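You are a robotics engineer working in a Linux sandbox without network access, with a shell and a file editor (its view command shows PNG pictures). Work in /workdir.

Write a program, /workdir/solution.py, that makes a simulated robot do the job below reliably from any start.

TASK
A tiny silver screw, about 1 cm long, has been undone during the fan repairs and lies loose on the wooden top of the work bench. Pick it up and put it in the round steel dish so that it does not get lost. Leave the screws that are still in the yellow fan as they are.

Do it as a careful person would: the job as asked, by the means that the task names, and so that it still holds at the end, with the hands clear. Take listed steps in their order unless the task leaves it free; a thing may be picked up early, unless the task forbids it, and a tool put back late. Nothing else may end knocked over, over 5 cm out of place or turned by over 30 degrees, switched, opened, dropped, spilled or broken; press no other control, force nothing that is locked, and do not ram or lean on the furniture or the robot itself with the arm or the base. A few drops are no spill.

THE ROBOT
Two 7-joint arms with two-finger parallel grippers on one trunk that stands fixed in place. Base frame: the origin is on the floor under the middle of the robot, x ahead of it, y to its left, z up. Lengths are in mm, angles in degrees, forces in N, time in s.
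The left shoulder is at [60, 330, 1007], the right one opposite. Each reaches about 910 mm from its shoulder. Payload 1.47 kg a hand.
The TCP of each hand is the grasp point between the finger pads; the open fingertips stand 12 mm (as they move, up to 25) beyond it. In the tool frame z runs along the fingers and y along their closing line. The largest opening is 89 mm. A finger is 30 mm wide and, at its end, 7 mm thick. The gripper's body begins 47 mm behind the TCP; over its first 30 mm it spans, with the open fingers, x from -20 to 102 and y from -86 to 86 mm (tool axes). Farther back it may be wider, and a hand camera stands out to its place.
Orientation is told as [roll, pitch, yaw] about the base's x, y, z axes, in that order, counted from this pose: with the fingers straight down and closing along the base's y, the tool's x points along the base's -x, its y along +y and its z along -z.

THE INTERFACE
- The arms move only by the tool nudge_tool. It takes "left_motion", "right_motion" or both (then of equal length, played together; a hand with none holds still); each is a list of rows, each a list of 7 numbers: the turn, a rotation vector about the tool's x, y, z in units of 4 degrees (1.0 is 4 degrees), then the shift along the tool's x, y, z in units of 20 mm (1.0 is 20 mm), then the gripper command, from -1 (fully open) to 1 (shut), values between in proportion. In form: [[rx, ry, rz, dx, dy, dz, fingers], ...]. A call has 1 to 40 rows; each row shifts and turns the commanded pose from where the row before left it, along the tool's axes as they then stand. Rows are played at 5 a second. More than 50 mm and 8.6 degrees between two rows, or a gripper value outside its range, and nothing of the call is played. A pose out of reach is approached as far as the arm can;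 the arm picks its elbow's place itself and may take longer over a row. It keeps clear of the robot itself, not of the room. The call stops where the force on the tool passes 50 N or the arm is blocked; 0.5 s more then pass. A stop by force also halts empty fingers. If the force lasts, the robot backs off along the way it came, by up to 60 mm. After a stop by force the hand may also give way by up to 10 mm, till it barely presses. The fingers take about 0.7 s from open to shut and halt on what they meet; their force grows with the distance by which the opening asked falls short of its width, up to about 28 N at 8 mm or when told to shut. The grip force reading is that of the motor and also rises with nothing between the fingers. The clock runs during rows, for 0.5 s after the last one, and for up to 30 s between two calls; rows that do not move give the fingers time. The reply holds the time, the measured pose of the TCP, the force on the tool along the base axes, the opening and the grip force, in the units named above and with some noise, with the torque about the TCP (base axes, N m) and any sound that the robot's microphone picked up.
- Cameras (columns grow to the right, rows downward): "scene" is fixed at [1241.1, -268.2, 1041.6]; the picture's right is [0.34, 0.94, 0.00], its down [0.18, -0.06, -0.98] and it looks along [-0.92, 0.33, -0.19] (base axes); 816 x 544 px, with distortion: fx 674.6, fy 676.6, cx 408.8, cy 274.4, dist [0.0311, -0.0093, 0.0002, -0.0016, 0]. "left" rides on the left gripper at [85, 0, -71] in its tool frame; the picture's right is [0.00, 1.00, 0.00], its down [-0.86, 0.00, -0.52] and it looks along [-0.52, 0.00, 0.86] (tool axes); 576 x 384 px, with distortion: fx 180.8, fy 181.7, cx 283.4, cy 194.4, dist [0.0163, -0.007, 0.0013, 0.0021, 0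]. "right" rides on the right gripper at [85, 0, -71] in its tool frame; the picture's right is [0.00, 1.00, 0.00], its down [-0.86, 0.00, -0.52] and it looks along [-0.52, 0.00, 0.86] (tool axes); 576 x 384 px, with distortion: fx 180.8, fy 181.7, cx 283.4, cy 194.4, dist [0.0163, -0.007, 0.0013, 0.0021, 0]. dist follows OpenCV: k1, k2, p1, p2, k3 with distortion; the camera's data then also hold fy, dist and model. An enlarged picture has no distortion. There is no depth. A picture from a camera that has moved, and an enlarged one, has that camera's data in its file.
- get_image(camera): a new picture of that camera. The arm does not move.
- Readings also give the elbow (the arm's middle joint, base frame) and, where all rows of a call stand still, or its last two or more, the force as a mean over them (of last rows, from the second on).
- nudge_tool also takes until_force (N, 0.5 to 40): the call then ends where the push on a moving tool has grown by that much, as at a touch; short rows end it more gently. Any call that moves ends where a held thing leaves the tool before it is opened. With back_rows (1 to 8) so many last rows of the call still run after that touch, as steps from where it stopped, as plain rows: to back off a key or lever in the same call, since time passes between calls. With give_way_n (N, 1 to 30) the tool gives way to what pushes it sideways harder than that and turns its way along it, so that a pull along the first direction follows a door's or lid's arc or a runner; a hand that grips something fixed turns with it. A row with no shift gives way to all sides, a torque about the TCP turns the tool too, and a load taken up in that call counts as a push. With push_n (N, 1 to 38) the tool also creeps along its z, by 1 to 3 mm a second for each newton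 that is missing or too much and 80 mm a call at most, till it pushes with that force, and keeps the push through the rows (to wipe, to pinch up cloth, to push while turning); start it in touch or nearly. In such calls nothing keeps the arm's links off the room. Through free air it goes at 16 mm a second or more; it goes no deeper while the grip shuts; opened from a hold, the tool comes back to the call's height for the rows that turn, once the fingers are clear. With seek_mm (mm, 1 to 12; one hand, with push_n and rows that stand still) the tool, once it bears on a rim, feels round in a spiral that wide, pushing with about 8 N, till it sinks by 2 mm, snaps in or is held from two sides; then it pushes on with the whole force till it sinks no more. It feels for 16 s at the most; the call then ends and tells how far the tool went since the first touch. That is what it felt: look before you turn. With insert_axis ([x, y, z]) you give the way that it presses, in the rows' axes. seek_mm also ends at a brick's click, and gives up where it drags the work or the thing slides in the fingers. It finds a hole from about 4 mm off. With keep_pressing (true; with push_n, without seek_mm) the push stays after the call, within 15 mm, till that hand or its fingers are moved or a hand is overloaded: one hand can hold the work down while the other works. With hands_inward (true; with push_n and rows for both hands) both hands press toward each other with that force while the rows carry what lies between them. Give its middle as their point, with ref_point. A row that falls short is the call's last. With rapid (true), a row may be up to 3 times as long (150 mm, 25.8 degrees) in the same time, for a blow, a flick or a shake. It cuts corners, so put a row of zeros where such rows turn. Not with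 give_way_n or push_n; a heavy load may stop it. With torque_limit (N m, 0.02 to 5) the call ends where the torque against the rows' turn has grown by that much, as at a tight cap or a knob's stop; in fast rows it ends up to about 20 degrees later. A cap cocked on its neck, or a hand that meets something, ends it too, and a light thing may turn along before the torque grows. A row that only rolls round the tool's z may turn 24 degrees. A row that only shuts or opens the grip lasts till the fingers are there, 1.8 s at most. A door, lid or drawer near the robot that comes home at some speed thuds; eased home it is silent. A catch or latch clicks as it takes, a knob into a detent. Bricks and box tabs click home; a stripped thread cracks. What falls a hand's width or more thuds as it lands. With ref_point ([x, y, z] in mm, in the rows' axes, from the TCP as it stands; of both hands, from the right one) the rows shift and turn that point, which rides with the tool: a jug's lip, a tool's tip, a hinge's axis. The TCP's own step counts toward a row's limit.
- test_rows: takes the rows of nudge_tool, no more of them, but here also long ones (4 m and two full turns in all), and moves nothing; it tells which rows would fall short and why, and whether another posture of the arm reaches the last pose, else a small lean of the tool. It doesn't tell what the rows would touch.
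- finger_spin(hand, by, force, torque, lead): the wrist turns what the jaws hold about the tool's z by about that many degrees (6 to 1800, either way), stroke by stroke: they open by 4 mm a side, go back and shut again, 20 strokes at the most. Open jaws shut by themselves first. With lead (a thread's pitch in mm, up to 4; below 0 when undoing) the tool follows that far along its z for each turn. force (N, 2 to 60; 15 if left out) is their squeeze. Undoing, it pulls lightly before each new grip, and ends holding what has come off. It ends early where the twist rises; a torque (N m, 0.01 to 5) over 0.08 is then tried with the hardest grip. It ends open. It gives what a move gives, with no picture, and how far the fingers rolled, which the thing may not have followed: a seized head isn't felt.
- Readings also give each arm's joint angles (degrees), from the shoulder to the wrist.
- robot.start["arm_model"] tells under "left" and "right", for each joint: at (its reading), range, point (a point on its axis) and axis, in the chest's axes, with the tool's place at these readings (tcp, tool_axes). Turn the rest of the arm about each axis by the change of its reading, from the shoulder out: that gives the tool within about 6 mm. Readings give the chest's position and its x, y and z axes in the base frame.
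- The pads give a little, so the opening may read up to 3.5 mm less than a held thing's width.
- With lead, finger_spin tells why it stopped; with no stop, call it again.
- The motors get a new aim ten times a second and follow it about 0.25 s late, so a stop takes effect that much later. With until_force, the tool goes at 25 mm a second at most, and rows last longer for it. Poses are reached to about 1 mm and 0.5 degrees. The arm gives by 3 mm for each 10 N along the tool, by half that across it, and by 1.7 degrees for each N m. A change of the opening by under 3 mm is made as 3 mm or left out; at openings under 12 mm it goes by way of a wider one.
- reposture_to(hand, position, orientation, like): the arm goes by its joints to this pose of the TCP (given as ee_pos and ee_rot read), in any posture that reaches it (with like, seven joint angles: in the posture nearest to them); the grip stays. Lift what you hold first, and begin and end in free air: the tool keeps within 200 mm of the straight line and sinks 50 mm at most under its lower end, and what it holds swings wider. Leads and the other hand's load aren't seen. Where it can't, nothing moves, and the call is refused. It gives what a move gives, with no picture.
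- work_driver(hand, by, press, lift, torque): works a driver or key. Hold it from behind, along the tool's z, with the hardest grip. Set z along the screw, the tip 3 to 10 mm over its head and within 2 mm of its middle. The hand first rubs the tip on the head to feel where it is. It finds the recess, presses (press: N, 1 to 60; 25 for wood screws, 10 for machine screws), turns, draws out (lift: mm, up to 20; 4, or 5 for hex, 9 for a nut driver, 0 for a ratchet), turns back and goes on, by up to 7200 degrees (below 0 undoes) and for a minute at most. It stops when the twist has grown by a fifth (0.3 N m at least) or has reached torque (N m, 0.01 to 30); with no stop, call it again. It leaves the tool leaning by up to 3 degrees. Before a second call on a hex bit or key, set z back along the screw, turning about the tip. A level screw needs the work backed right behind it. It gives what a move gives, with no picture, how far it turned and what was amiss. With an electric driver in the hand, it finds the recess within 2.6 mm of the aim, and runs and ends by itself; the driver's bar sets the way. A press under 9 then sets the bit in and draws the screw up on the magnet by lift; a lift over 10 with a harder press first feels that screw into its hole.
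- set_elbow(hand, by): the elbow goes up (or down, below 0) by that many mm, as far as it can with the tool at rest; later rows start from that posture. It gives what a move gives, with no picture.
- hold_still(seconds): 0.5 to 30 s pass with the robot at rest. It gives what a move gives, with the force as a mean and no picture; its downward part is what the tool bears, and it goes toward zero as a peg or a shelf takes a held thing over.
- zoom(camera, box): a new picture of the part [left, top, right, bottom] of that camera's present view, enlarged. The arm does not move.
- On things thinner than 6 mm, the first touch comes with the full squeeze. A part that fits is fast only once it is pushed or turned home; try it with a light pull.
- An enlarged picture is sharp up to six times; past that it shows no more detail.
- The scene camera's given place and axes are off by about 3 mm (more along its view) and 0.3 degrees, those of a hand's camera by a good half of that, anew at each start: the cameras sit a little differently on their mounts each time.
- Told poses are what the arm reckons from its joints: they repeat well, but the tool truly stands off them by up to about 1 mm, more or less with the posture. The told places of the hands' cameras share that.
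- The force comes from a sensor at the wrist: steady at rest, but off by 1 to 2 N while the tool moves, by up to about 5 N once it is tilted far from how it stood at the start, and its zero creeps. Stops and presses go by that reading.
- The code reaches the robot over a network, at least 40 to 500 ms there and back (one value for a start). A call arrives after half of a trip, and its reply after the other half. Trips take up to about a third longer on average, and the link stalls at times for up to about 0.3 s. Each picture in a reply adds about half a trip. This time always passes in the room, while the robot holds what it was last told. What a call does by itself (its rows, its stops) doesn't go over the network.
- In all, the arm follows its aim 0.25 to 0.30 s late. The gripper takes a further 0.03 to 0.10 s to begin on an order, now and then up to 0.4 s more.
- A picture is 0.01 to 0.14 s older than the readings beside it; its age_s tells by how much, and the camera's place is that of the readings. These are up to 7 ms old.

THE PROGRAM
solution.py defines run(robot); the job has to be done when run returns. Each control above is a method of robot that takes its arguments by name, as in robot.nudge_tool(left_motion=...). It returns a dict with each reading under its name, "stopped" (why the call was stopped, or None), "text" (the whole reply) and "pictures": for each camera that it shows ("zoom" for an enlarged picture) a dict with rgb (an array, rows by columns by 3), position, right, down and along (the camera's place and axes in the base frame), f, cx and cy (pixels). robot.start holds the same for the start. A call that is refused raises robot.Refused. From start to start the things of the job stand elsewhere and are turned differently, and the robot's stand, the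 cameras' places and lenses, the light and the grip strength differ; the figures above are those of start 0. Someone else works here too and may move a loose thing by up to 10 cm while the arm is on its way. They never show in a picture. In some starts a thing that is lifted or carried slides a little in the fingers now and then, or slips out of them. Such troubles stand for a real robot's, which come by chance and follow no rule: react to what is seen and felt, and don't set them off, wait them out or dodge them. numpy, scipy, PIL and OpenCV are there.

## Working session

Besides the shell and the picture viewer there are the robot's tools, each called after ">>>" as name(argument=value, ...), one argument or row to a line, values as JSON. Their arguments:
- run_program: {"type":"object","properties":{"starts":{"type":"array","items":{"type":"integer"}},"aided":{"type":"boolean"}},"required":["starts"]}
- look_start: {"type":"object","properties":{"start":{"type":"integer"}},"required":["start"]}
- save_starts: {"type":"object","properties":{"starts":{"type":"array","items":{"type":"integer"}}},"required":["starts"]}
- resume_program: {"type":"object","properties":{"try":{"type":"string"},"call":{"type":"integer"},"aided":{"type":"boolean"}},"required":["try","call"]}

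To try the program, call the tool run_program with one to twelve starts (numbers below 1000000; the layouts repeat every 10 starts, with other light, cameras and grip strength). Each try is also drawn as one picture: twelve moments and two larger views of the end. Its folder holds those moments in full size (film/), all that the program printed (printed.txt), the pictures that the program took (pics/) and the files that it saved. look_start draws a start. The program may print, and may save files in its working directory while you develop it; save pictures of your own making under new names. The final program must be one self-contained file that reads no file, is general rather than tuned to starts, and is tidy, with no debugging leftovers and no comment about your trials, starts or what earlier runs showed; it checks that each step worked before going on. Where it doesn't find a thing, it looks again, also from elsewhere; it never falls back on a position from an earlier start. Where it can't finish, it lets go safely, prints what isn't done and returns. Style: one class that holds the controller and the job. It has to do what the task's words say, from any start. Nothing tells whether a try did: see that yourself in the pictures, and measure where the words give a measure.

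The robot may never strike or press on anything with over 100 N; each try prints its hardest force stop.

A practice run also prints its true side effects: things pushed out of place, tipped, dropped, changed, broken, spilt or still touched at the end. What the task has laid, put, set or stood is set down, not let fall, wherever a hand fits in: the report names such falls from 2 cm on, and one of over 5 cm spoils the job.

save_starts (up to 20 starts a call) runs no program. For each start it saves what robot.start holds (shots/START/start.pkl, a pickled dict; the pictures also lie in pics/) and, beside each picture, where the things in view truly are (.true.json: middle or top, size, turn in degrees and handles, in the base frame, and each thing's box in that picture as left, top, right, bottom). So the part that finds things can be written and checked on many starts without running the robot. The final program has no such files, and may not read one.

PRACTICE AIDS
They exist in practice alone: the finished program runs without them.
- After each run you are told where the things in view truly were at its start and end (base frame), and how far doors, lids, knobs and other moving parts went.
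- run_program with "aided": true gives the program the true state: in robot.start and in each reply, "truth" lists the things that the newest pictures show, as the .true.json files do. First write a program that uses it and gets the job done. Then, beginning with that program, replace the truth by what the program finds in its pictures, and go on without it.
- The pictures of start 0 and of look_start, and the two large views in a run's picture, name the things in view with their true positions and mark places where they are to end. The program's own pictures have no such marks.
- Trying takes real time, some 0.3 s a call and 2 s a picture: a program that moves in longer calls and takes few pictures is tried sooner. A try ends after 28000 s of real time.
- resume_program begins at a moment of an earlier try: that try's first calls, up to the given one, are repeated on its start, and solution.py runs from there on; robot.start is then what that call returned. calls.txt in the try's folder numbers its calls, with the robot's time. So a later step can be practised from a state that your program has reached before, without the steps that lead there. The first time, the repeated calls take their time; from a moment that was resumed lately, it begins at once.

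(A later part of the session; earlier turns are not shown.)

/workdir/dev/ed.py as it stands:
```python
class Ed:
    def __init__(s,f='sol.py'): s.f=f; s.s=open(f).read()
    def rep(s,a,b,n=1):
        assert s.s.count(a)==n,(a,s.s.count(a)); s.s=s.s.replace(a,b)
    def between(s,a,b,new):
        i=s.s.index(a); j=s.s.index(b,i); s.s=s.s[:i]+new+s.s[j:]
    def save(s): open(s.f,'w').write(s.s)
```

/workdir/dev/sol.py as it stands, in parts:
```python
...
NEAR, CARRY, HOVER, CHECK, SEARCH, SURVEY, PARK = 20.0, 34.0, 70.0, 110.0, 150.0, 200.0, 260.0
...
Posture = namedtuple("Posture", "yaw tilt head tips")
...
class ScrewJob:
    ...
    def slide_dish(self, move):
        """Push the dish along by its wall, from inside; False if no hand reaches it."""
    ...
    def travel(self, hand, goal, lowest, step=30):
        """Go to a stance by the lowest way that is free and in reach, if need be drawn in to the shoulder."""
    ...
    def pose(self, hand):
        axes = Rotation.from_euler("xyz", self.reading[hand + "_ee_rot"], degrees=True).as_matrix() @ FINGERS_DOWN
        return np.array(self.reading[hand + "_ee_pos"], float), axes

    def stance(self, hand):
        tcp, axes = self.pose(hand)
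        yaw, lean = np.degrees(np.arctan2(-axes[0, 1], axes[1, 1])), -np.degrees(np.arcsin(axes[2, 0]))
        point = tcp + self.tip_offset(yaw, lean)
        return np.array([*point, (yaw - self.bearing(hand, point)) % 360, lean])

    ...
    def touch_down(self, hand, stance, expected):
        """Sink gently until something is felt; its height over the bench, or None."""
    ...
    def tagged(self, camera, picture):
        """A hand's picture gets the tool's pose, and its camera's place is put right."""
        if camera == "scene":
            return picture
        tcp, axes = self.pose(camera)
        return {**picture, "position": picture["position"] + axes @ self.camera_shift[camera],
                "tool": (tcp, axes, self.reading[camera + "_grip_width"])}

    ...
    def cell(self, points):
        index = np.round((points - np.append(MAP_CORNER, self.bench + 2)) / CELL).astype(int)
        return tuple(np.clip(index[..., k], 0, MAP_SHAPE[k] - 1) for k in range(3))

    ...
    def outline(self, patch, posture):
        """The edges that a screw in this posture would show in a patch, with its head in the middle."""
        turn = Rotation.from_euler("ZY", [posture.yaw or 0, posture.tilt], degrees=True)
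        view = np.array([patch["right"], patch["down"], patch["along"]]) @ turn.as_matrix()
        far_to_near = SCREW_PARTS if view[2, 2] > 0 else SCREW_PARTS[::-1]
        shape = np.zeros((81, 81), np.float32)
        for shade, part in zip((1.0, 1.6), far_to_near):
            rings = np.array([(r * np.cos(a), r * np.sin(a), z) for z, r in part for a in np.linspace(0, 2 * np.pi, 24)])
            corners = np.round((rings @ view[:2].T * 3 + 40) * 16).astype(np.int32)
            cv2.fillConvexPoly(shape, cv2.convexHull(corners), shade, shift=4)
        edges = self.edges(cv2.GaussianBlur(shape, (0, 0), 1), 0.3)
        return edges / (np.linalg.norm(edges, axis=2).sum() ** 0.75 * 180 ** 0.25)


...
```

>>> run_program(
  starts=[60,61,62,63,66,69],
  aided=true,
)

```text
start 60: the program ran to its end; ended at 245 s after 195 calls; force stops 0; side effects: none; picture: runs/013_start60/film.png
truly, at the start (base frame, mm): spare fan screw 1 middle [776.0, -65.0, 765.0], turned 127.0 degrees; screw dish middle [668.0, 88.0, 772.0], turned 23.0 degrees
truly, at the end (base frame, mm): spare fan screw 1 middle [631.0, 87.0, 769.0], turned 131.0 degrees; screw dish middle [629.0, 85.0, 772.0], turned 27.0 degrees; desk fan screw 4 middle [917.0, -1.0, 792.0], turned 7.0 degrees; desk fan switch middle [976.0, 97.0, 905.0], slid to 0.0 (shut 0.0, open 12.0); desk fan motor cage middle [985.0, 74.0, 843.0], turned 7.0 degrees; desk fan middle [984.0, 83.0, 776.0], turned 7.0 degrees; paint brush middle [890.0, 374.0, 768.0], turned 12.0 degrees
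truly, parts that move: tool drawer slides from 0 (shut) to 320 (open) mm: 0 at the start, 0 to 0 on the way, 0 at the end; spares drawer slides from 0 (shut) to 320 (open) mm: 0 at the start, 0 to 0 on the way, 0 at the end; desk fan impeller turns from 0 (shut) to 360 (open) degrees: -0 at the start, -0 to -0 on the way, -0 at the end; desk fan switch slides from 0 (shut) to 12 (open) mm: 0 at the start, 0 to 0 on the way, 0 at the end
36 touch -0.7 right [718.0, -125.0, 760.0, 325.0, -0.0]
45 grasp False 25.9
76 touch -0.0 right [815.0, -1.0, 760.0, 205.0, -35.0]
83 grasp True 7.0
103 touch 6.1 right [670.0, 88.0, 766.0, 185.0, -10.0]
111 MOVED DISH to [628.  84.] gap 98 -> 56 want 52
111 DROP near [586.  86.] truth ([573.0, 72.0, 762.0], 74)
139 in dish False [628.  84.]
178 touch 6.2 left [626.0, 86.0, 766.0, 215.0, -0.0]
185 SLIDE make_room True [24.  6.] [626.  86.] [652.  88.] [24.  6.] holding False
210 touch -0.2 left [579.0, 77.0, 760.0, 245.0, 10.0]
216 grasp True 7.0
223 touch 9.4 left [648.0, 90.0, 770.0, 245.0, -0.0]
230 SLIDE return_dish True [-24.  -6.] [648.  90.] [630.  86.] [4. 2.] holding True
236 touch 9.0 left [630.0, 86.0, 769.0, 245.0, -0.0]
242 in dish True [630.  86.]
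The screw is in the dish.

start 61: the program ran to its end; ended at 324 s after 278 calls; force stops 0; side effects: none; picture: runs/013_start61/film.png
truly, at the start (base frame, mm): spare fan screw 1 middle [828.0, -109.0, 765.0], turned -3.0 degrees; screw dish middle [659.0, 184.0, 772.0], turned 118.0 degrees
truly, at the end (base frame, mm): spare fan screw 1 middle [673.0, 163.0, 769.0], turned 58.0 degrees; screw dish middle [681.0, 161.0, 772.0], turned 119.0 degrees; tester screwdriver middle [920.0, 218.0, 768.0], turned -4.0 degrees; desk fan screw 1 middle [917.0, 102.0, 792.0], turned 6.0 degrees; paint brush middle [911.0, 327.0, 768.0], turned 11.0 degrees; desk fan motor cage middle [1001.0, 25.0, 843.0], turned 6.0 degrees; desk fan impeller middle [1000.0, 34.0, 797.0], turned to -0.0 degrees (shut 0.0, open 360.0); desk fan middle [1000.0, 34.0, 776.0], turned 6.0 degrees; dust cloth middle [887.0, 502.0, 761.0], its own corners [[769.0, 586.0, 761.0], [800.0, 392.0, 761.0], [996.0, 423.0, 761.0], [965.0, 616.0, 761.0]], 100% lying open
truly, parts that move: tool drawer slides from 0 (shut) to 320 (open) mm: 0 at the start, 0 to 0 on the way, 0 at the end; spares drawer slides from 0 (shut) to 320 (open) mm: 0 at the start, 0 to 0 on the way, 0 at the end; desk fan impeller turns from 0 (shut) to 360 (open) degrees: -0 at the start, -0 to -0 on the way, -0 at the end; desk fan switch slides from 0 (shut) to 12 (open) mm: 0 at the start, 0 to 0 on the way, 0 at the end
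35 touch 2.1 right [777.0, -172.0, 761.0, 325.0, 10.0]
48 grasp False 26.0
83 touch -1.0 left [804.0, -13.0, 760.0, 175.0, -30.0]
89 grasp True 2.0
92 CALL 69 nudge_tool in follow/follow/travel force 0 stopped in row 12 (left hand): the held thing left the tool; the commanded pose is now the measured one
92 FOLLOW FAILED left [634.0, 105.0, 794.0, 175.0, 0.0] [645.0, 97.0, 794.0, 175.0, -2.0] stopped in row 12 (left hand): the held thing left the tool; the commanded pose is now the [39.5, 40.6, -23.2, 87.8, 19.4, 53.4, -16.7]
102 touch 5.9 left [662.0, 184.0, 766.0, 175.0, -0.0]
110 MOVED DISH to [656. 140.] gap 91 -> 47 want 46
110 DROP near [634. 105.] truth ([642.0, 95.0, 762.0], 74)
153 touch 6.2 left [656.0, 140.0, 766.0, 275.0, 0.0]
160 SLIDE make_room True [ 7. 32.] [656. 140.] [664. 172.] [ 8. 32.] holding False
179 touch 0.1 left [648.0, 98.0, 760.0, 275.0, 10.0]
185 grasp True 2.4
202 touch 6.0 left [664.0, 171.0, 766.0, 275.0, -0.0]
210 MOVED DISH to [682. 196.] gap 84 -> 52 want 53
210 DROP near [722. 230.] truth ([719.0, 233.0, 762.0], 74)
259 touch 6.2 left [684.0, 196.0, 766.0, 95.0, -0.0]
266 SLIDE make_room True [-19. -18.] [684. 196.] [668. 176.] [-8. 14.] holding False
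290 touch -0.2 left [723.0, 234.0, 760.0, 25.0, 5.0]
297 grasp True 7.2
303 touch 7.5 left [669.0, 178.0, 767.0, 25.0, 0.0]
310 SLIDE return_dish True [  8. -14.] [668. 178.] [680. 162.] [4. 0.] holding True
316 touch 7.4 left [680.0, 162.0, 767.0, 25.0, 0.0]
322 in dish True [680. 162.]
The screw is in the dish.

start 62: the program ran to its end; ended at 174 s after 159 calls; force stops 0; side effects: none; picture: runs/013_start62/film.png
truly, at the start (base frame, mm): spare fan screw 1 middle [588.0, 38.0, 765.0], turned -101.0 degrees; screw dish middle [693.0, -88.0, 772.0], turned 139.0 degrees
truly, at the end (base frame, mm): spare fan screw 1 middle [692.0, -56.0, 769.0], turned 162.0 degrees; screw dish middle [694.0, -54.0, 772.0], turned 137.0 degrees; desk fan screw 1 middle [887.0, -11.0, 792.0], turned 0.0 degrees; desk fan screw 4 middle [887.0, -163.0, 792.0], turned 0.0 degrees; desk fan motor cage middle [963.0, -96.0, 843.0], turned 0.0 degrees; tester screwdriver middle [901.0, 105.0, 768.0], turned -10.0 degrees; desk fan impeller middle [963.0, -86.0, 797.0], turned to -0.0 degrees (shut 0.0, open 360.0); desk fan middle [963.0, -86.0, 776.0], turned 0.0 degrees; paint brush middle [902.0, 213.0, 768.0], turned 5.0 degrees; desk fan cord middle [944.0, -365.0, 784.0]; desk fan plug middle [953.0, -368.0, 767.0], turned 100.0 degrees
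truly, parts that move: tool drawer slides from 0 (shut) to 320 (open) mm: 0 at the start, 0 to 0 on the way, 0 at the end; desk fan switch slides from 0 (shut) to 12 (open) mm: 0 at the start, 0 to 0 on the way, 0 at the end; desk fan impeller turns from 0 (shut) to 360 (open) degrees: -0 at the start, -0 to -0 on the way, -0 at the end
27 touch 3.8 right [651.0, 96.0, 761.0, 335.0, 5.0]
34 grasp False 25.9
52 touch -0.2 right [630.0, -16.0, 761.0, 265.0, 0.0]
58 grasp True 6.8
74 touch 6.2 right [692.0, -84.0, 767.0, 225.0, -0.0]
81 MOVED DISH to [696. -52.] gap 89 -> 56 want 52
81 DROP near [701.  -0.] truth ([702.0, 4.0, 762.0], 74)
110 touch 6.1 left [694.0, -54.0, 767.0, 145.0, -10.0]
116 SLIDE make_room True [ -2. -23.] [694. -54.] [696. -72.] [  0. -18.] holding False
145 touch 0.4 right [701.0, 0.0, 761.0, 225.0, -10.0]
151 grasp True 6.8
157 touch 8.9 right [697.0, -68.0, 770.0, 225.0, -0.0]
162 SLIDE return_dish True [-0. 18.] [696. -68.] [694. -52.] [0. 0.] holding True
168 touch 8.7 right [694.0, -53.0, 770.0, 225.0, 0.0]
173 in dish True [694. -50.]
The screw is in the dish.

start 63: the program ran to its end; ended at 137 s after 143 calls; force stops 0; side effects: none; picture: runs/013_start63/film.png
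truly, at the start (base frame, mm): spare fan screw 1 middle [663.0, 7.0, 765.0], turned 77.0 degrees; screw dish middle [680.0, 280.0, 772.0], turned 173.0 degrees
truly, at the end (base frame, mm): spare fan screw 1 middle [681.0, 279.0, 772.0], turned -58.0 degrees; screw dish middle [680.0, 280.0, 772.0], turned 173.0 degrees; paint brush middle [896.0, 225.0, 768.0], turned 8.0 degrees; dust cloth middle [882.0, 402.0, 761.0], its own corners [[768.0, 492.0, 761.0], [789.0, 297.0, 761.0], [986.0, 316.0, 761.0], [965.0, 511.0, 761.0]], 100% lying open; tester screwdriver middle [899.0, 117.0, 768.0], turned -7.0 degrees
truly, parts that move: tool drawer slides from 0 (shut) to 320 (open) mm: 0 at the start, 0 to 0 on the way, 0 at the end; desk fan impeller turns from 0 (shut) to 360 (open) degrees: -0 at the start, -0 to -0 on the way, -0 at the end; desk fan switch slides from 0 (shut) to 12 (open) mm: 0 at the start, 0 to 0 on the way, 0 at the end; spares drawer slides from 0 (shut) to 320 (open) mm: 0 at the start, 0 to 0 on the way, 0 at the end; spray bottle trigger turns from 0 (shut) to 20 (open) degrees: -0 at the start, -0 to -0 on the way, -0 at the end
28 touch -2.9 left [606.0, -53.0, 760.0, 35.0, -0.0]
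38 touch -0.3 left [663.0, 7.0, 760.0, 35.0, -0.0]
40 grasp False 26.0
60 touch 0.1 left [668.0, -47.0, 760.0, 125.0, -5.0]
65 grasp True 1.9
75 DROP near [645. 197.] truth None
90 touch 0.1 left [643.0, 199.0, 760.0, 125.0, -0.0]
94 grasp True 1.9
103 DROP near [609. 241.] truth None
118 touch 0.1 left [609.0, 240.0, 760.0, 125.0, -0.0]
123 grasp True 1.9
130 touch 8.9 left [683.0, 278.0, 769.0, 125.0, 0.0]
135 in dish True [682. 276.]
The screw is in the dish.

start 66: the program ran to its end; ended at 212 s after 163 calls; force stops 0; side effects: none; picture: runs/013_start66/film.png
truly, at the start (base frame, mm): spare fan screw 1 middle [528.0, 32.0, 765.0], turned -147.0 degrees; screw dish middle [643.0, 237.0, 772.0], turned 170.0 degrees
truly, at the end (base frame, mm): spare fan screw 1 middle [626.0, 207.0, 769.0], turned -139.0 degrees; screw dish middle [628.0, 203.0, 772.0], turned 175.0 degrees; tester screwdriver middle [893.0, 221.0, 768.0], turned -4.0 degrees; paint brush middle [883.0, 329.0, 768.0], turned 11.0 degrees; desk fan middle [975.0, 37.0, 776.0], turned 6.0 degrees; dust cloth middle [857.0, 504.0, 761.0], its own corners [[738.0, 587.0, 761.0], [771.0, 393.0, 761.0], [967.0, 426.0, 761.0], [934.0, 619.0, 761.0]], 100% lying open
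truly, parts that move: tool drawer slides from 0 (shut) to 320 (open) mm: 0 at the start, 0 to 0 on the way, 0 at the end; spares drawer slides from 0 (shut) to 320 (open) mm: 0 at the start, 0 to 0 on the way, 0 at the end; desk fan impeller turns from 0 (shut) to 360 (open) degrees: -0 at the start, -0 to -0 on the way, -0 at the end; desk fan switch slides from 0 (shut) to 12 (open) mm: 0 at the start, 0 to 0 on the way, 0 at the end
41 touch -6.3 left [587.0, -26.0, 761.0, 35.0, -0.0]
54 touch 0.0 left [530.0, 33.0, 761.0, 35.0, 0.0]
60 grasp True 6.8
78 touch 6.2 left [644.0, 239.0, 767.0, 45.0, 0.0]
86 MOVED DISH to [628. 202.] gap 85 -> 44 want 44
86 DROP near [619. 160.] truth ([618.0, 159.0, 766.0], 0)
134 touch 6.0 left [630.0, 202.0, 767.0, 275.0, -0.0]
141 SLIDE make_room True [ 5. 25.] [630. 202.] [636. 228.] [ 6. 24.] holding False
174 touch -0.1 left [618.0, 150.0, 761.0, 105.0, -0.0]
181 grasp True 7.1
190 touch 7.1 left [636.0, 225.0, 768.0, 105.0, 0.0]
197 SLIDE return_dish True [ -6. -24.] [644. 228.] [628. 202.] [-2.  2.] holding True
204 touch 7.0 left [629.0, 202.0, 768.0, 105.0, -0.0]
210 in dish True [628. 204.]
The screw is in the dish.

start 69: the program ran to its end; ended at 472 s after 488 calls; force stops 0; side effects: none; picture: runs/013_start69/film.png
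truly, at the start (base frame, mm): spare fan screw 1 middle [640.0, -177.0, 765.0], turned -133.0 degrees; screw dish middle [588.0, -93.0, 772.0], turned -112.0 degrees
truly, at the end (base frame, mm): spare fan screw 1 middle [626.0, -106.0, 773.0], turned -121.0 degrees; screw dish middle [627.0, -107.0, 772.0], turned -104.0 degrees; desk fan screw 1 middle [860.0, -34.0, 792.0], turned -6.0 degrees; desk fan switch middle [924.0, -102.0, 905.0], slid to 0.0 (shut 0.0, open 12.0); desk fan motor cage middle [927.0, -126.0, 843.0], turned -6.0 degrees; desk fan impeller middle [928.0, -117.0, 797.0], turned to -0.0 degrees (shut 0.0, open 360.0); desk fan middle [928.0, -117.0, 776.0], turned -6.0 degrees; tester screwdriver middle [886.0, 79.0, 768.0], turned -16.0 degrees; spares drawer middle [670.0, -388.0, 644.0], slid to 0.0 (shut 0.0, open 320.0); desk fan cord middle [881.0, -392.0, 784.0]; desk fan plug middle [890.0, -396.0, 767.0], turned 94.0 degrees; tool drawer middle [727.0, 199.0, 644.0], slid to 0.0 (shut 0.0, open 320.0); paint brush middle [898.0, 187.0, 768.0], turned -1.0 degrees
truly, parts that move: tool drawer slides from 0 (shut) to 320 (open) mm: 0 at the start, 0 to 0 on the way, 0 at the end; spares drawer slides from 0 (shut) to 320 (open) mm: 0 at the start, 0 to 0 on the way, 0 at the end; desk fan switch slides from 0 (shut) to 12 (open) mm: 0 at the start, 0 to 0 on the way, 0 at the end; desk fan impeller turns from 0 (shut) to 360 (open) degrees: -0 at the start, -0 to -0 on the way, -0 at the end
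30 touch 5.0 right [582.0, -237.0, 760.0, 325.0, 0.0]
41 touch -0.1 right [640.0, -177.0, 760.0, 325.0, -0.0]
52 grasp True 6.9
69 touch 6.3 right [586.0, -92.0, 766.0, 335.0, -0.0]
76 MOVED DISH to [618. -74.] gap 84 -> 48 want 47
76 DROP near [654. -43.] truth ([655.0, -44.0, 766.0], 0)
100 in dish False [616. -74.]
193 in dish False [616. -74.]
201 touch 6.4 right [616.0, -74.0, 766.0, 325.0, -0.0]
207 SLIDE uncover_rim True [-21. -17.] [616. -74.] [594. -86.] [-24. -12.] holding False
231 touch 0.2 right [655.0, -44.0, 760.0, 195.0, -0.0]
236 grasp True 6.9
254 touch 6.1 right [594.0, -86.0, 766.0, 185.0, -0.0]
261 MOVED DISH to [ 602. -118.] gap 83 -> 51 want 48
261 DROP near [ 619. -166.] truth ([621.0, -165.0, 766.0], 0)
283 in dish False [ 604. -116.]
378 in dish False [ 602. -118.]
380 SLIDE uncover_rim True [-1.  1.] [ 602. -118.] [ 602. -118.] [-24. -12.] holding False
415 touch 6.0 right [602.0, -117.0, 766.0, 275.0, 0.0]
422 SLIDE make_room True [-11.  27.] [ 602. -118.] [592. -90.] [-36.  16.] holding False
439 touch 0.2 right [621.0, -166.0, 760.0, 275.0, 0.0]
444 grasp True 6.9
451 touch 7.7 right [593.0, -90.0, 768.0, 275.0, 0.0]
458 SLIDE return_dish True [ 36. -16.] [592. -90.] [ 626. -106.] [-2.  0.] holding True
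464 touch 7.7 right [626.0, -105.0, 768.0, 275.0, 0.0]
470 in dish True [ 626. -106.]
The screw is in the dish.
```

```bash
cd /workdir/dev; cat > stress2.py <<'E'


class Stress(Logged):
    QUIET = ('align', 'scan', 'bench', 'fit')
    done = False
    def return_dish(s, play):
        if play == 12:
            if not s.done:
                s.done = True; a = s.dish[0] + s.dish[1]; s.slide_dish(42 * np.array([np.cos(a), np.sin(a)]))
            return False
        return super().return_dish(play)
JOB = Stress
E
cat sol.py wrap.py stress2.py > ../solution.py
```

```text
(no output)
```

>>> run_program(
  starts=[67,70,73,78],
  aided=true,
)

```text
start 67: the program ran to its end; ended at 91 s after 76 calls; force stops 0; side effects: none; picture: runs/014_start67/film.png
truly, at the start (base frame, mm): spare fan screw 1 middle [621.0, 71.0, 765.0], turned 72.0 degrees; screw dish middle [663.0, 258.0, 772.0], turned -69.0 degrees
truly, at the end (base frame, mm): spare fan screw 1 middle [653.0, 260.0, 769.0], turned -107.0 degrees; screw dish middle [666.0, 258.0, 772.0], turned -57.0 degrees; tool drawer middle [769.0, 213.0, 644.0], slid to 0.0 (shut 0.0, open 320.0); tester screwdriver middle [940.0, 113.0, 768.0], turned -9.0 degrees; paint brush middle [939.0, 222.0, 768.0], turned 6.0 degrees; dust cloth middle [929.0, 399.0, 761.0], its own corners [[817.0, 491.0, 761.0], [834.0, 295.0, 761.0], [1031.0, 311.0, 761.0], [1015.0, 506.0, 761.0]], 100% lying open
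truly, parts that move: tool drawer slides from 0 (shut) to 320 (open) mm: 0 at the start, 0 to 0 on the way, 0 at the end; desk fan switch slides from 0 (shut) to 12 (open) mm: 0 at the start, 0 to 0 on the way, 0 at the end; desk fan impeller turns from 0 (shut) to 360 (open) degrees: -0 at the start, -0 to -0 on the way, -0 at the end
24 touch 1.0 left [561.0, 11.0, 760.0, 35.0, -0.0]
34 touch 0.4 left [622.0, 72.0, 760.0, 35.0, -0.0]
39 grasp True 6.7
46 touch 8.1 left [662.0, 263.0, 768.0, 35.0, -0.0]
52 SLIDE return_dish True [39. 15.] [662. 262.] [696. 272.] [34. 14.] holding True
62 touch 7.0 left [696.0, 272.0, 767.0, 175.0, 10.0]
69 in dish True [698. 276.]
77 touch 10.2 left [698.0, 276.0, 771.0, 185.0, -45.0]
84 SLIDE return_dish True [-34. -14.] [698. 276.] [666. 262.] [2. 2.] holding False
90 in dish True [668. 260.]
The screw is in the dish.

start 70: the program ran to its end; ended at 101 s after 77 calls; force stops 0; side effects: none; picture: runs/014_start70/film.png
truly, at the start (base frame, mm): spare fan screw 1 middle [776.0, -65.0, 765.0], turned 127.0 degrees; screw dish middle [668.0, 88.0, 772.0], turned 23.0 degrees
truly, at the end (base frame, mm): spare fan screw 1 middle [672.0, 101.0, 769.0], turned 146.0 degrees; screw dish middle [676.0, 102.0, 772.0], turned 1.0 degrees; desk fan screw 4 middle [917.0, -1.0, 792.0], turned 7.0 degrees; tester screwdriver middle [901.0, 266.0, 768.0], turned -3.0 degrees; desk fan switch middle [976.0, 97.0, 905.0], slid to 0.0 (shut 0.0, open 12.0); desk fan motor cage middle [985.0, 74.0, 843.0], turned 7.0 degrees; desk fan impeller middle [984.0, 84.0, 797.0], turned to -0.0 degrees (shut 0.0, open 360.0); desk fan middle [984.0, 84.0, 776.0], turned 7.0 degrees; tool drawer middle [721.0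, 350.0, 644.0], slid to 0.0 (shut 0.0, open 320.0); paint brush middle [890.0, 374.0, 768.0], turned 12.0 degrees
truly, parts that move: tool drawer slides from 0 (shut) to 320 (open) mm: 0 at the start, 0 to 0 on the way, 0 at the end; spares drawer slides from 0 (shut) to 320 (open) mm: 0 at the start, 0 to 0 on the way, 0 at the end; desk fan impeller turns from 0 (shut) to 360 (open) degrees: -0 at the start, -0 to -0 on the way, -0 at the end; desk fan switch slides from 0 (shut) to 12 (open) mm: 0 at the start, 0 to 0 on the way, 0 at the end
34 touch -2.3 right [720.0, -126.0, 760.0, 325.0, 0.0]
46 touch 0.1 right [774.0, -64.0, 760.0, 325.0, 20.0]
52 grasp True 7.0
59 touch 8.0 right [667.0, 88.0, 768.0, 325.0, 10.0]
67 SLIDE return_dish True [-18.  38.] [668.  88.] [648. 124.] [-18.  36.] holding True
74 touch 7.9 right [649.0, 124.0, 768.0, 335.0, 10.0]
79 in dish True [650. 124.]
88 touch 12.2 right [650.0, 124.0, 772.0, 335.0, 10.0]
96 SLIDE return_dish True [ 18. -36.] [650. 124.] [674. 102.] [ 8. 14.] holding False
99 in dish True [674. 102.]
The screw is in the dish.

start 73: the program ran to its end; ended at 104 s after 77 calls; force stops 0; side effects: none; picture: runs/014_start73/film.png
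truly, at the start (base frame, mm): spare fan screw 1 middle [663.0, 7.0, 765.0], turned 77.0 degrees; screw dish middle [680.0, 280.0, 772.0], turned 173.0 degrees
truly, at the end (base frame, mm): spare fan screw 1 middle [675.0, 287.0, 772.0], turned 112.0 degrees; screw dish middle [675.0, 287.0, 772.0], turned 170.0 degrees; paint brush middle [896.0, 225.0, 768.0], turned 8.0 degrees; dust cloth middle [882.0, 402.0, 761.0], its own corners [[768.0, 492.0, 761.0], [789.0, 297.0, 761.0], [986.0, 316.0, 761.0], [965.0, 511.0, 761.0]], 100% lying open; tester screwdriver middle [899.0, 117.0, 768.0], turned -7.0 degrees; desk fan screw 1 middle [889.0, 1.0, 792.0], turned 3.0 degrees
truly, parts that move: tool drawer slides from 0 (shut) to 320 (open) mm: 0 at the start, 0 to 0 on the way, 0 at the end; desk fan impeller turns from 0 (shut) to 360 (open) degrees: -0 at the start, -0 to -0 on the way, -0 at the end; desk fan switch slides from 0 (shut) to 12 (open) mm: 0 at the start, 0 to 0 on the way, 0 at the end; spares drawer slides from 0 (shut) to 320 (open) mm: 0 at the start, 0 to 0 on the way, 0 at the end; spray bottle trigger turns from 0 (shut) to 20 (open) degrees: -0 at the start, -0 to -0 on the way, -0 at the end
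37 touch 1.0 left [607.0, -57.0, 760.0, 35.0, -0.0]
48 touch 0.2 left [664.0, 6.0, 760.0, 35.0, -0.0]
54 grasp True 6.8
62 touch 7.7 left [682.0, 282.0, 768.0, 35.0, -0.0]
70 SLIDE return_dish True [-37.  19.] [682. 282.] [640. 296.] [-40.  16.] holding True
76 touch 7.9 left [640.0, 296.0, 768.0, 35.0, -0.0]
82 in dish True [640. 296.]
91 touch 16.9 left [640.0, 296.0, 777.0, 35.0, -0.0]
98 SLIDE return_dish True [ 40. -16.] [640. 296.] [674. 288.] [-6.  8.] holding False
101 in dish True [674. 288.]
The screw is in the dish.

start 78: the program ran to its end; ended at 84 s after 86 calls; force stops 0; side effects: none; picture: runs/014_start78/film.png
truly, at the start (base frame, mm): spare fan screw 1 middle [502.0, -177.0, 765.0], turned -37.0 degrees; screw dish middle [656.0, -37.0, 772.0], turned 0.0 degrees
truly, at the end (base frame, mm): spare fan screw 1 middle [653.0, -42.0, 769.0], turned -18.0 degrees; screw dish middle [656.0, -37.0, 772.0], turned 0.0 degrees; desk fan screw 1 middle [876.0, -18.0, 792.0], turned -4.0 degrees; desk fan screw 4 middle [867.0, -169.0, 792.0], turned -4.0 degrees; desk fan switch middle [942.0, -84.0, 905.0], slid to 0.0 (shut 0.0, open 12.0); tester screwdriver middle [898.0, 96.0, 768.0], turned -14.0 degrees; desk fan motor cage middle [947.0, -108.0, 843.0], turned -4.0 degrees; desk fan impeller middle [947.0, -98.0, 797.0], turned to -0.0 degrees (shut 0.0, open 360.0); desk fan middle [947.0, -98.0, 776.0], turned -4.0 degrees; paint brush middle [907.0, 205.0, 768.0], turned 1.0 degrees; tool drawer middle [736.0, 211.0, 644.0], slid to 0.0 (shut 0.0, open 320.0); desk fan cord middle [910.0, -375.0, 784.0]
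truly, parts that move: tool drawer slides from 0 (shut) to 320 (open) mm: 0 at the start, 0 to 0 on the way, 0 at the end; spares drawer slides from 0 (shut) to 320 (open) mm: 0 at the start, 0 to 0 on the way, 0 at the end; desk fan switch slides from 0 (shut) to 12 (open) mm: 0 at the start, 0 to 0 on the way, 0 at the end; desk fan impeller turns from 0 (shut) to 360 (open) degrees: -0 at the start, -0 to -0 on the way, -0 at the end
27 touch -1.2 right [565.0, -237.0, 760.0, 325.0, -0.0]
37 touch -0.2 right [501.0, -178.0, 760.0, 325.0, 0.0]
42 grasp True 6.9
45 CALL 47 nudge_tool in follow/follow/travel force 0 stopped in row 10 (right hand): the held thing left the tool; the commanded pose is now the measured one
45 FOLLOW FAILED right [654.0, -38.0, 794.0, 325.0, 0.0] [610.0, -77.0, 794.0, 325.0, -0.0] stopped in row 10 (right hand): the held thing left the tool; the commanded pose is now th [21.7, 35.3, 3.6, 92.9, -2.5, 51.9, -143.4]
45 SLIDE return_dish True [41. 10.] [654. -38.] [654. -38.] [0. 0.] holding False
65 touch 0.3 right [579.0, -98.0, 760.0, 215.0, -0.0]
71 grasp True 7.1
77 touch 6.9 right [656.0, -36.0, 767.0, 215.0, 0.0]
82 in dish True [656. -36.]
The screw is in the dish.
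```

```bash
cd /workdir/dev; awk 'length>120{print FILENAME":"NR": "length": "$0}' sol.py; python -m pyflakes sol.py 2>&1 | head; python - <<'E'
import ast,re
src=open('sol.py').read(); t=ast.parse(src)
names=[n.name for n in ast.walk(t) if isinstance(n,ast.FunctionDef)]
consts=[x.id for n in t.body if isinstance(n,ast.Assign) for tg in n.targets for x in ast.walk(tg) if isinstance(x,ast.Name)]
attrs=set(re.findall(r'self\.(\w+) =',src))
for n in names+consts+list(attrs):
    c=len(re.findall(r'\b'+n+r'\b',src))
    if c<2: print('unused',n)
E
```

```text
sol.py:36: 122: POSTURES = [Posture(None, 0, 9.5, 1), Posture(None, 180, 1, 2), *(Posture(yaw, 76, 3.4, -1) for yaw in range(0, 360, 15))]
sol.py:315: 124:             start, way, stance, (tcp, axes) = self.dish, move / length, self.stance(hand) + [0, 0, 2, 0, 0], self.pose(hand)
sol.py:337: 123:             if self.travel(hand, stance + [0, 0, CARRY, 0, 0], CARRY, 20) and self.touch_down(hand, stance, 0) is not None:
sol.py:395: 124:         overview = self.tagged(camera, self.robot.start["pictures"]["scene"]) if camera == "scene" else self.picture(camera)
sol.py:447: 122:             if inland[cell[:2]] and self.room[cell] > 40 and np.linalg.norm(spot[:2] - self.dish) > self.dish_radius + 50:
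sol.py:507: 121:         return np.degrees(np.arctan2(stances[..., 1] - self.shoulder[hand][1], stances[..., 0] - self.shoulder[hand][0]))
sol.py:909: 121:             rings = np.array([(r * np.cos(a), r * np.sin(a), z) for z, r in part for a in np.linspace(0, 2 * np.pi, 24)])
python3.13: No module named pyflakes
unused __init__
```

```bash
cd /workdir/dev; python - <<'E'
from ed import Ed
e=Ed()
e.rep('''Posture(None, 180, 1, 2), *(Posture(yaw, 76, 3.4, -1) for yaw in range(0, 360, 15))]''','''Posture(None, 180, 1, 2),
            *(Posture(yaw, 76, 3.4, -1) for yaw in range(0, 360, 15))]''')
e.rep('''            start, way, stance, (tcp, axes) = self.dish, move / length, self.stance(hand) + [0, 0, 2, 0, 0], self.pose(hand)
''','''            start, way = self.dish, move / length
            stance, (tcp, axes) = self.stance(hand) + [0, 0, 2, 0, 0], self.pose(hand)
''')
e.rep('''            if self.travel(hand, stance + [0, 0, CARRY, 0, 0], CARRY, 20) and self.touch_down(hand, stance, 0) is not None:
''','''            arrived = self.travel(hand, stance + [0, 0, CARRY, 0, 0], CARRY, 20)
            if arrived and self.touch_down(hand, stance, 0) is not None:
''')
e.rep('''self.tagged(camera, self.robot.start["pictures"]["scene"]) if camera''','''self.robot.start["pictures"]["scene"] if camera''')
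e.rep('''            if inland[cell[:2]] and self.room[cell] > 40 and np.linalg.norm(spot[:2] - self.dish) > self.dish_radius + 50:
''','''            beside_dish = np.linalg.norm(spot[:2] - self.dish) - self.dish_radius
            if inland[cell[:2]] and self.room[cell] > 40 and beside_dish > 50:
''')
e.rep('''        return np.degrees(np.arctan2(stances[..., 1] - self.shoulder[hand][1], stances[..., 0] - self.shoulder[hand][0]))
''','''        offset = stances[..., :2] - self.shoulder[hand][:2]
        return np.degrees(np.arctan2(offset[..., 1], offset[..., 0]))
''')
e.rep('''        shape = np.zeros((81, 81), np.float32)
''','''        shape, angles = np.zeros((81, 81), np.float32), np.linspace(0, 2 * np.pi, 24)
''')
e.rep('''for a in np.linspace(0, 2 * np.pi, 24)])''','''for a in angles])''')
e.save()
E
awk 'length>120{print NR}' sol.py; cp sol.py ../solution.py; python -c "import sys; sys.path.insert(0,'/workdir'); import solution"
```

```text
(no output)
```

>>> run_program(
  starts=[100,101,102,103,104,105,106,107,108,109],
)

```text
start 100: the program ran to its end; ended at 208 s after 150 calls; force stops 0; side effects: none; picture: runs/015_start100/film.png
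truly, at the start (base frame, mm): spare fan screw 1 middle [776.0, -65.0, 765.0], turned 127.0 degrees; screw dish middle [668.0, 88.0, 772.0], turned 23.0 degrees
truly, at the end (base frame, mm): spare fan screw 1 middle [675.0, 94.0, 772.0], turned 106.0 degrees; screw dish middle [668.0, 88.0, 772.0], turned 23.0 degrees; desk fan screw 4 middle [917.0, -1.0, 792.0], turned 7.0 degrees; tester screwdriver middle [901.0, 266.0, 768.0], turned -3.0 degrees; desk fan motor cage middle [985.0, 74.0, 843.0], turned 7.0 degrees; desk fan impeller middle [984.0, 83.0, 797.0], turned to -0.0 degrees (shut 0.0, open 360.0); desk fan middle [984.0, 83.0, 776.0], turned 7.0 degrees; tool drawer middle [721.0, 350.0, 644.0], slid to 0.0 (shut 0.0, open 320.0); paint brush middle [890.0, 374.0, 768.0], turned 12.0 degrees; spares drawer middle [789.0, -236.0, 644.0], slid to 0.0 (shut 0.0, open 320.0)
truly, parts that move: tool drawer slides from 0 (shut) to 320 (open) mm: 0 at the start, 0 to 0 on the way, 0 at the end; spares drawer slides from 0 (shut) to 320 (open) mm: 0 at the start, 0 to 0 on the way, 0 at the end; desk fan impeller turns from 0 (shut) to 360 (open) degrees: -0 at the start, -0 to -0 on the way, -0 at the end; desk fan switch slides from 0 (shut) to 12 (open) mm: 0 at the start, 0 to 0 on the way, 0 at the end
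The screw is in the dish.

start 101: the program ran to its end; ended at 99 s after 84 calls; force stops 0; side effects: none; picture: runs/015_start101/film.png
truly, at the start (base frame, mm): spare fan screw 1 middle [828.0, -109.0, 765.0], turned -3.0 degrees; screw dish middle [659.0, 184.0, 772.0], turned 118.0 degrees
truly, at the end (base frame, mm): spare fan screw 1 middle [658.0, 184.0, 769.0], turned -164.0 degrees; screw dish middle [660.0, 185.0, 772.0], turned 118.0 degrees; tester screwdriver middle [920.0, 218.0, 768.0], turned -4.0 degrees; tool drawer middle [741.0, 305.0, 644.0], slid to 0.0 (shut 0.0, open 320.0); paint brush middle [911.0, 327.0, 768.0], turned 11.0 degrees; desk fan switch middle [992.0, 47.0, 905.0], slid to 0.0 (shut 0.0, open 12.0); desk fan screw 4 middle [931.0, -49.0, 792.0], turned 6.0 degrees; desk fan motor cage middle [1001.0, 25.0, 843.0], turned 6.0 degrees; desk fan impeller middle [1000.0, 34.0, 797.0], turned to -0.0 degrees (shut 0.0, open 360.0)
truly, parts that move: tool drawer slides from 0 (shut) to 320 (open) mm: 0 at the start, 0 to 0 on the way, 0 at the end; spares drawer slides from 0 (shut) to 320 (open) mm: 0 at the start, 0 to 0 on the way, 0 at the end; desk fan impeller turns from 0 (shut) to 360 (open) degrees: -0 at the start, -0 to -0 on the way, -0 at the end; desk fan switch slides from 0 (shut) to 12 (open) mm: 0 at the start, 0 to 0 on the way, 0 at the end
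The screw is in the dish.

start 102: the program ran to its end; ended at 67 s after 56 calls; force stops 0; side effects: none; picture: runs/015_start102/film.png
truly, at the start (base frame, mm): spare fan screw 1 middle [588.0, 38.0, 765.0], turned -101.0 degrees; screw dish middle [693.0, -88.0, 772.0], turned 139.0 degrees
truly, at the end (base frame, mm): spare fan screw 1 middle [693.0, -86.0, 769.0], turned -155.0 degrees; screw dish middle [693.0, -88.0, 772.0], turned 139.0 degrees; desk fan screw 4 middle [887.0, -163.0, 792.0], turned 0.0 degrees; desk fan switch middle [957.0, -72.0, 905.0], slid to 0.0 (shut 0.0, open 12.0); desk fan motor cage middle [963.0, -96.0, 843.0], turned 0.0 degrees; desk fan impeller middle [963.0, -86.0, 797.0], turned to -0.0 degrees (shut 0.0, open 360.0); tester screwdriver middle [901.0, 105.0, 768.0], turned -10.0 degrees; desk fan middle [963.0, -86.0, 776.0], turned 0.0 degrees; desk fan cord middle [944.0, -365.0, 784.0]; paint brush middle [902.0, 213.0, 768.0], turned 5.0 degrees; tool drawer middle [732.0, 208.0, 644.0], slid to 0.0 (shut 0.0, open 320.0); desk fan plug middle [953.0, -368.0, 767.0], turned 100.0 degrees
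truly, parts that move: tool drawer slides from 0 (shut) to 320 (open) mm: 0 at the start, 0 to 0 on the way, 0 at the end; desk fan switch slides from 0 (shut) to 12 (open) mm: 0 at the start, 0 to 0 on the way, 0 at the end; desk fan impeller turns from 0 (shut) to 360 (open) degrees: -0 at the start, -0 to -0 on the way, -0 at the end
The screw is in the dish.

start 103: the program ran to its end; ended at 88 s after 83 calls; force stops 0; side effects: none; picture: runs/015_start103/film.png
truly, at the start (base frame, mm): spare fan screw 1 middle [663.0, 7.0, 765.0], turned 77.0 degrees; screw dish middle [680.0, 280.0, 772.0], turned 173.0 degrees
truly, at the end (base frame, mm): spare fan screw 1 middle [681.0, 276.0, 769.0], turned 162.0 degrees; screw dish middle [680.0, 280.0, 772.0], turned 173.0 degrees; paint brush middle [896.0, 225.0, 768.0], turned 8.0 degrees; dust cloth middle [882.0, 402.0, 761.0], its own corners [[768.0, 492.0, 761.0], [789.0, 297.0, 761.0], [986.0, 316.0, 761.0], [965.0, 511.0, 761.0]], 100% lying open; tester screwdriver middle [899.0, 117.0, 768.0], turned -7.0 degrees
truly, parts that move: tool drawer slides from 0 (shut) to 320 (open) mm: 0 at the start, 0 to 0 on the way, 0 at the end; desk fan impeller turns from 0 (shut) to 360 (open) degrees: -0 at the start, -0 to -0 on the way, -0 at the end; desk fan switch slides from 0 (shut) to 12 (open) mm: 0 at the start, 0 to 0 on the way, 0 at the end; spares drawer slides from 0 (shut) to 320 (open) mm: 0 at the start, 0 to 0 on the way, 0 at the end; spray bottle trigger turns from 0 (shut) to 20 (open) degrees: -0 at the start, -0 to -0 on the way, -0 at the end
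The screw is in the dish.

start 104: the program ran to its end; ended at 55 s after 56 calls; force stops 0; side effects: none; picture: runs/015_start104/film.png
truly, at the start (base frame, mm): spare fan screw 1 middle [705.0, -258.0, 765.0], turned 105.0 degrees; screw dish middle [674.0, 20.0, 772.0], turned 100.0 degrees
truly, at the end (base frame, mm): spare fan screw 1 middle [679.0, 22.0, 773.0], turned 127.0 degrees; screw dish middle [674.0, 20.0, 772.0], turned 100.0 degrees; desk fan switch middle [936.0, -22.0, 905.0], slid to 0.0 (shut 0.0, open 12.0); tester screwdriver middle [875.0, 154.0, 768.0], turned -8.0 degrees; desk fan motor cage middle [943.0, -45.0, 843.0], turned 2.0 degrees; desk fan impeller middle [943.0, -36.0, 797.0], turned to -0.0 degrees (shut 0.0, open 360.0); desk fan middle [943.0, -36.0, 776.0], turned 2.0 degrees; paint brush middle [873.0, 262.0, 768.0], turned 7.0 degrees; tool drawer middle [702.0, 252.0, 644.0], slid to 0.0 (shut 0.0, open 320.0)
truly, parts that move: tool drawer slides from 0 (shut) to 320 (open) mm: 0 at the start, 0 to 0 on the way, 0 at the end; spares drawer slides from 0 (shut) to 320 (open) mm: 0 at the start, 0 to 0 on the way, 0 at the end; desk fan impeller turns from 0 (shut) to 360 (open) degrees: -0 at the start, -0 to -0 on the way, -0 at the end; desk fan switch slides from 0 (shut) to 12 (open) mm: 0 at the start, 0 to 0 on the way, 0 at the end
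The screw is in the dish.

start 105: the program ran to its end; ended at 60 s after 56 calls; force stops 0; side effects: none; picture: runs/015_start105/film.png
truly, at the start (base frame, mm): spare fan screw 1 middle [641.0, -302.0, 765.0], turned -90.0 degrees; screw dish middle [628.0, 169.0, 772.0], turned -79.0 degrees
truly, at the end (base frame, mm): spare fan screw 1 middle [632.0, 171.0, 769.0], turned -73.0 degrees; screw dish middle [628.0, 169.0, 772.0], turned -79.0 degrees; tool drawer middle [775.0, 207.0, 644.0], slid to 0.0 (shut 0.0, open 320.0); tester screwdriver middle [947.0, 109.0, 768.0], turned -8.0 degrees; paint brush middle [945.0, 217.0, 768.0], turned 7.0 degrees; desk fan screw 1 middle [937.0, -7.0, 792.0], turned 2.0 degrees; dust cloth middle [933.0, 394.0, 761.0], its own corners [[820.0, 485.0, 761.0], [839.0, 290.0, 761.0], [1036.0, 308.0, 761.0], [1018.0, 503.0, 761.0]], 100% lying open
truly, parts that move: tool drawer slides from 0 (shut) to 320 (open) mm: 0 at the start, 0 to 0 on the way, 0 at the end; spares drawer slides from 0 (shut) to 320 (open) mm: 0 at the start, 0 to 0 on the way, 0 at the end; desk fan impeller turns from 0 (shut) to 360 (open) degrees: -0 at the start, -0 to -0 on the way, -0 at the end; desk fan switch slides from 0 (shut) to 12 (open) mm: 0 at the start, 0 to 0 on the way, 0 at the end
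The screw is in the dish.

start 106: the program ran to its end; ended at 84 s after 56 calls; force stops 0; side effects: none; picture: runs/015_start106/film.png
truly, at the start (base frame, mm): spare fan screw 1 middle [528.0, 32.0, 765.0], turned -147.0 degrees; screw dish middle [643.0, 237.0, 772.0], turned 170.0 degrees
truly, at the end (base frame, mm): spare fan screw 1 middle [640.0, 236.0, 773.0], turned -124.0 degrees; screw dish middle [643.0, 237.0, 772.0], turned 170.0 degrees; tester screwdriver middle [893.0, 221.0, 768.0], turned -4.0 degrees; paint brush middle [883.0, 329.0, 768.0], turned 11.0 degrees; desk fan switch middle [968.0, 51.0, 905.0], slid to 0.0 (shut 0.0, open 12.0); dust cloth middle [857.0, 504.0, 761.0], its own corners [[738.0, 587.0, 761.0], [771.0, 393.0, 761.0], [967.0, 426.0, 761.0], [934.0, 619.0, 761.0]], 100% lying open; desk fan motor cage middle [976.0, 28.0, 843.0], turned 6.0 degrees; desk fan impeller middle [975.0, 37.0, 797.0], turned to -0.0 degrees (shut 0.0, open 360.0); desk fan screw 4 middle [908.0, -47.0, 792.0], turned 6.0 degrees; desk fan middle [975.0, 37.0, 776.0], turned 6.0 degrees
truly, parts that move: tool drawer slides from 0 (shut) to 320 (open) mm: 0 at the start, 0 to 0 on the way, 0 at the end; spares drawer slides from 0 (shut) to 320 (open) mm: 0 at the start, 0 to 0 on the way, 0 at the end; desk fan impeller turns from 0 (shut) to 360 (open) degrees: -0 at the start, -0 to -0 on the way, -0 at the end; desk fan switch slides from 0 (shut) to 12 (open) mm: 0 at the start, 0 to 0 on the way, 0 at the end
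The screw is in the dish.

start 107: the program ran to its end; ended at 94 s after 75 calls; force stops 0; side effects: none; picture: runs/015_start107/film.png
truly, at the start (base frame, mm): spare fan screw 1 middle [621.0, 71.0, 765.0], turned 72.0 degrees; screw dish middle [663.0, 258.0, 772.0], turned -69.0 degrees
truly, at the end (base frame, mm): spare fan screw 1 middle [663.0, 255.0, 772.0], turned 74.0 degrees; screw dish middle [663.0, 258.0, 772.0], turned -69.0 degrees; tester screwdriver middle [940.0, 113.0, 768.0], turned -9.0 degrees; paint brush middle [939.0, 222.0, 768.0], turned 6.0 degrees; dust cloth middle [929.0, 399.0, 761.0], its own corners [[817.0, 491.0, 761.0], [834.0, 295.0, 761.0], [1031.0, 311.0, 761.0], [1015.0, 506.0, 761.0]], 100% lying open
truly, parts that move: tool drawer slides from 0 (shut) to 320 (open) mm: 0 at the start, 0 to 0 on the way, 0 at the end; desk fan impeller turns from 0 (shut) to 360 (open) degrees: -0 at the start, -0 to -0 on the way, -0 at the end; desk fan switch slides from 0 (shut) to 12 (open) mm: 0 at the start, 0 to 0 on the way, 0 at the end; spares drawer slides from 0 (shut) to 320 (open) mm: 0 at the start, 0 to 0 on the way, 0 at the end
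The screw is in the dish.

start 108: the program ran to its end; ended at 63 s after 56 calls; force stops 0; side effects: none; picture: runs/015_start108/film.png
truly, at the start (base frame, mm): spare fan screw 1 middle [502.0, -177.0, 765.0], turned -37.0 degrees; screw dish middle [656.0, -36.0, 772.0], turned 0.0 degrees
truly, at the end (base frame, mm): spare fan screw 1 middle [653.0, -37.0, 773.0], turned -20.0 degrees; screw dish middle [656.0, -36.0, 772.0], turned 0.0 degrees; tester screwdriver middle [898.0, 97.0, 768.0], turned -14.0 degrees; desk fan motor cage middle [947.0, -107.0, 843.0], turned -4.0 degrees; desk fan impeller middle [948.0, -98.0, 797.0], turned to -0.0 degrees (shut 0.0, open 360.0); desk fan middle [948.0, -98.0, 776.0], turned -4.0 degrees; paint brush middle [907.0, 205.0, 768.0], turned 1.0 degrees
truly, parts that move: tool drawer slides from 0 (shut) to 320 (open) mm: 0 at the start, 0 to 0 on the way, 0 at the end; spares drawer slides from 0 (shut) to 320 (open) mm: 0 at the start, 0 to 0 on the way, 0 at the end; desk fan switch slides from 0 (shut) to 12 (open) mm: 0 at the start, 0 to 0 on the way, 0 at the end; desk fan impeller turns from 0 (shut) to 360 (open) degrees: -0 at the start, -0 to -0 on the way, -0 at the end
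The screw is in the dish.

start 109: the program ran to its end; ended at 53 s after 55 calls; force stops 0; side effects: none; picture: runs/015_start109/film.png
truly, at the start (base frame, mm): spare fan screw 1 middle [640.0, -177.0, 765.0], turned -133.0 degrees; screw dish middle [588.0, -93.0, 772.0], turned -112.0 degrees
truly, at the end (base frame, mm): spare fan screw 1 middle [586.0, -92.0, 773.0], turned -120.0 degrees; screw dish middle [588.0, -93.0, 772.0], turned -112.0 degrees; desk fan switch middle [924.0, -103.0, 905.0], slid to 0.0 (shut 0.0, open 12.0); desk fan motor cage middle [927.0, -126.0, 843.0], turned -6.0 degrees; tester screwdriver middle [886.0, 79.0, 768.0], turned -16.0 degrees; desk fan impeller middle [928.0, -117.0, 797.0], turned to -0.0 degrees (shut 0.0, open 360.0); desk fan middle [928.0, -117.0, 776.0], turned -6.0 degrees; tool drawer middle [728.0, 199.0, 644.0], slid to 0.0 (shut 0.0, open 320.0); desk fan cord middle [881.0, -392.0, 784.0]
truly, parts that move: tool drawer slides from 0 (shut) to 320 (open) mm: 0 at the start, 0 to 0 on the way, 0 at the end; spares drawer slides from 0 (shut) to 320 (open) mm: 0 at the start, 0 to 0 on the way, 0 at the end; desk fan switch slides from 0 (shut) to 12 (open) mm: 0 at the start, 0 to 0 on the way, 0 at the end; desk fan impeller turns from 0 (shut) to 360 (open) degrees: -0 at the start, -0 to -0 on the way, -0 at the end
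The screw is in the dish.
```

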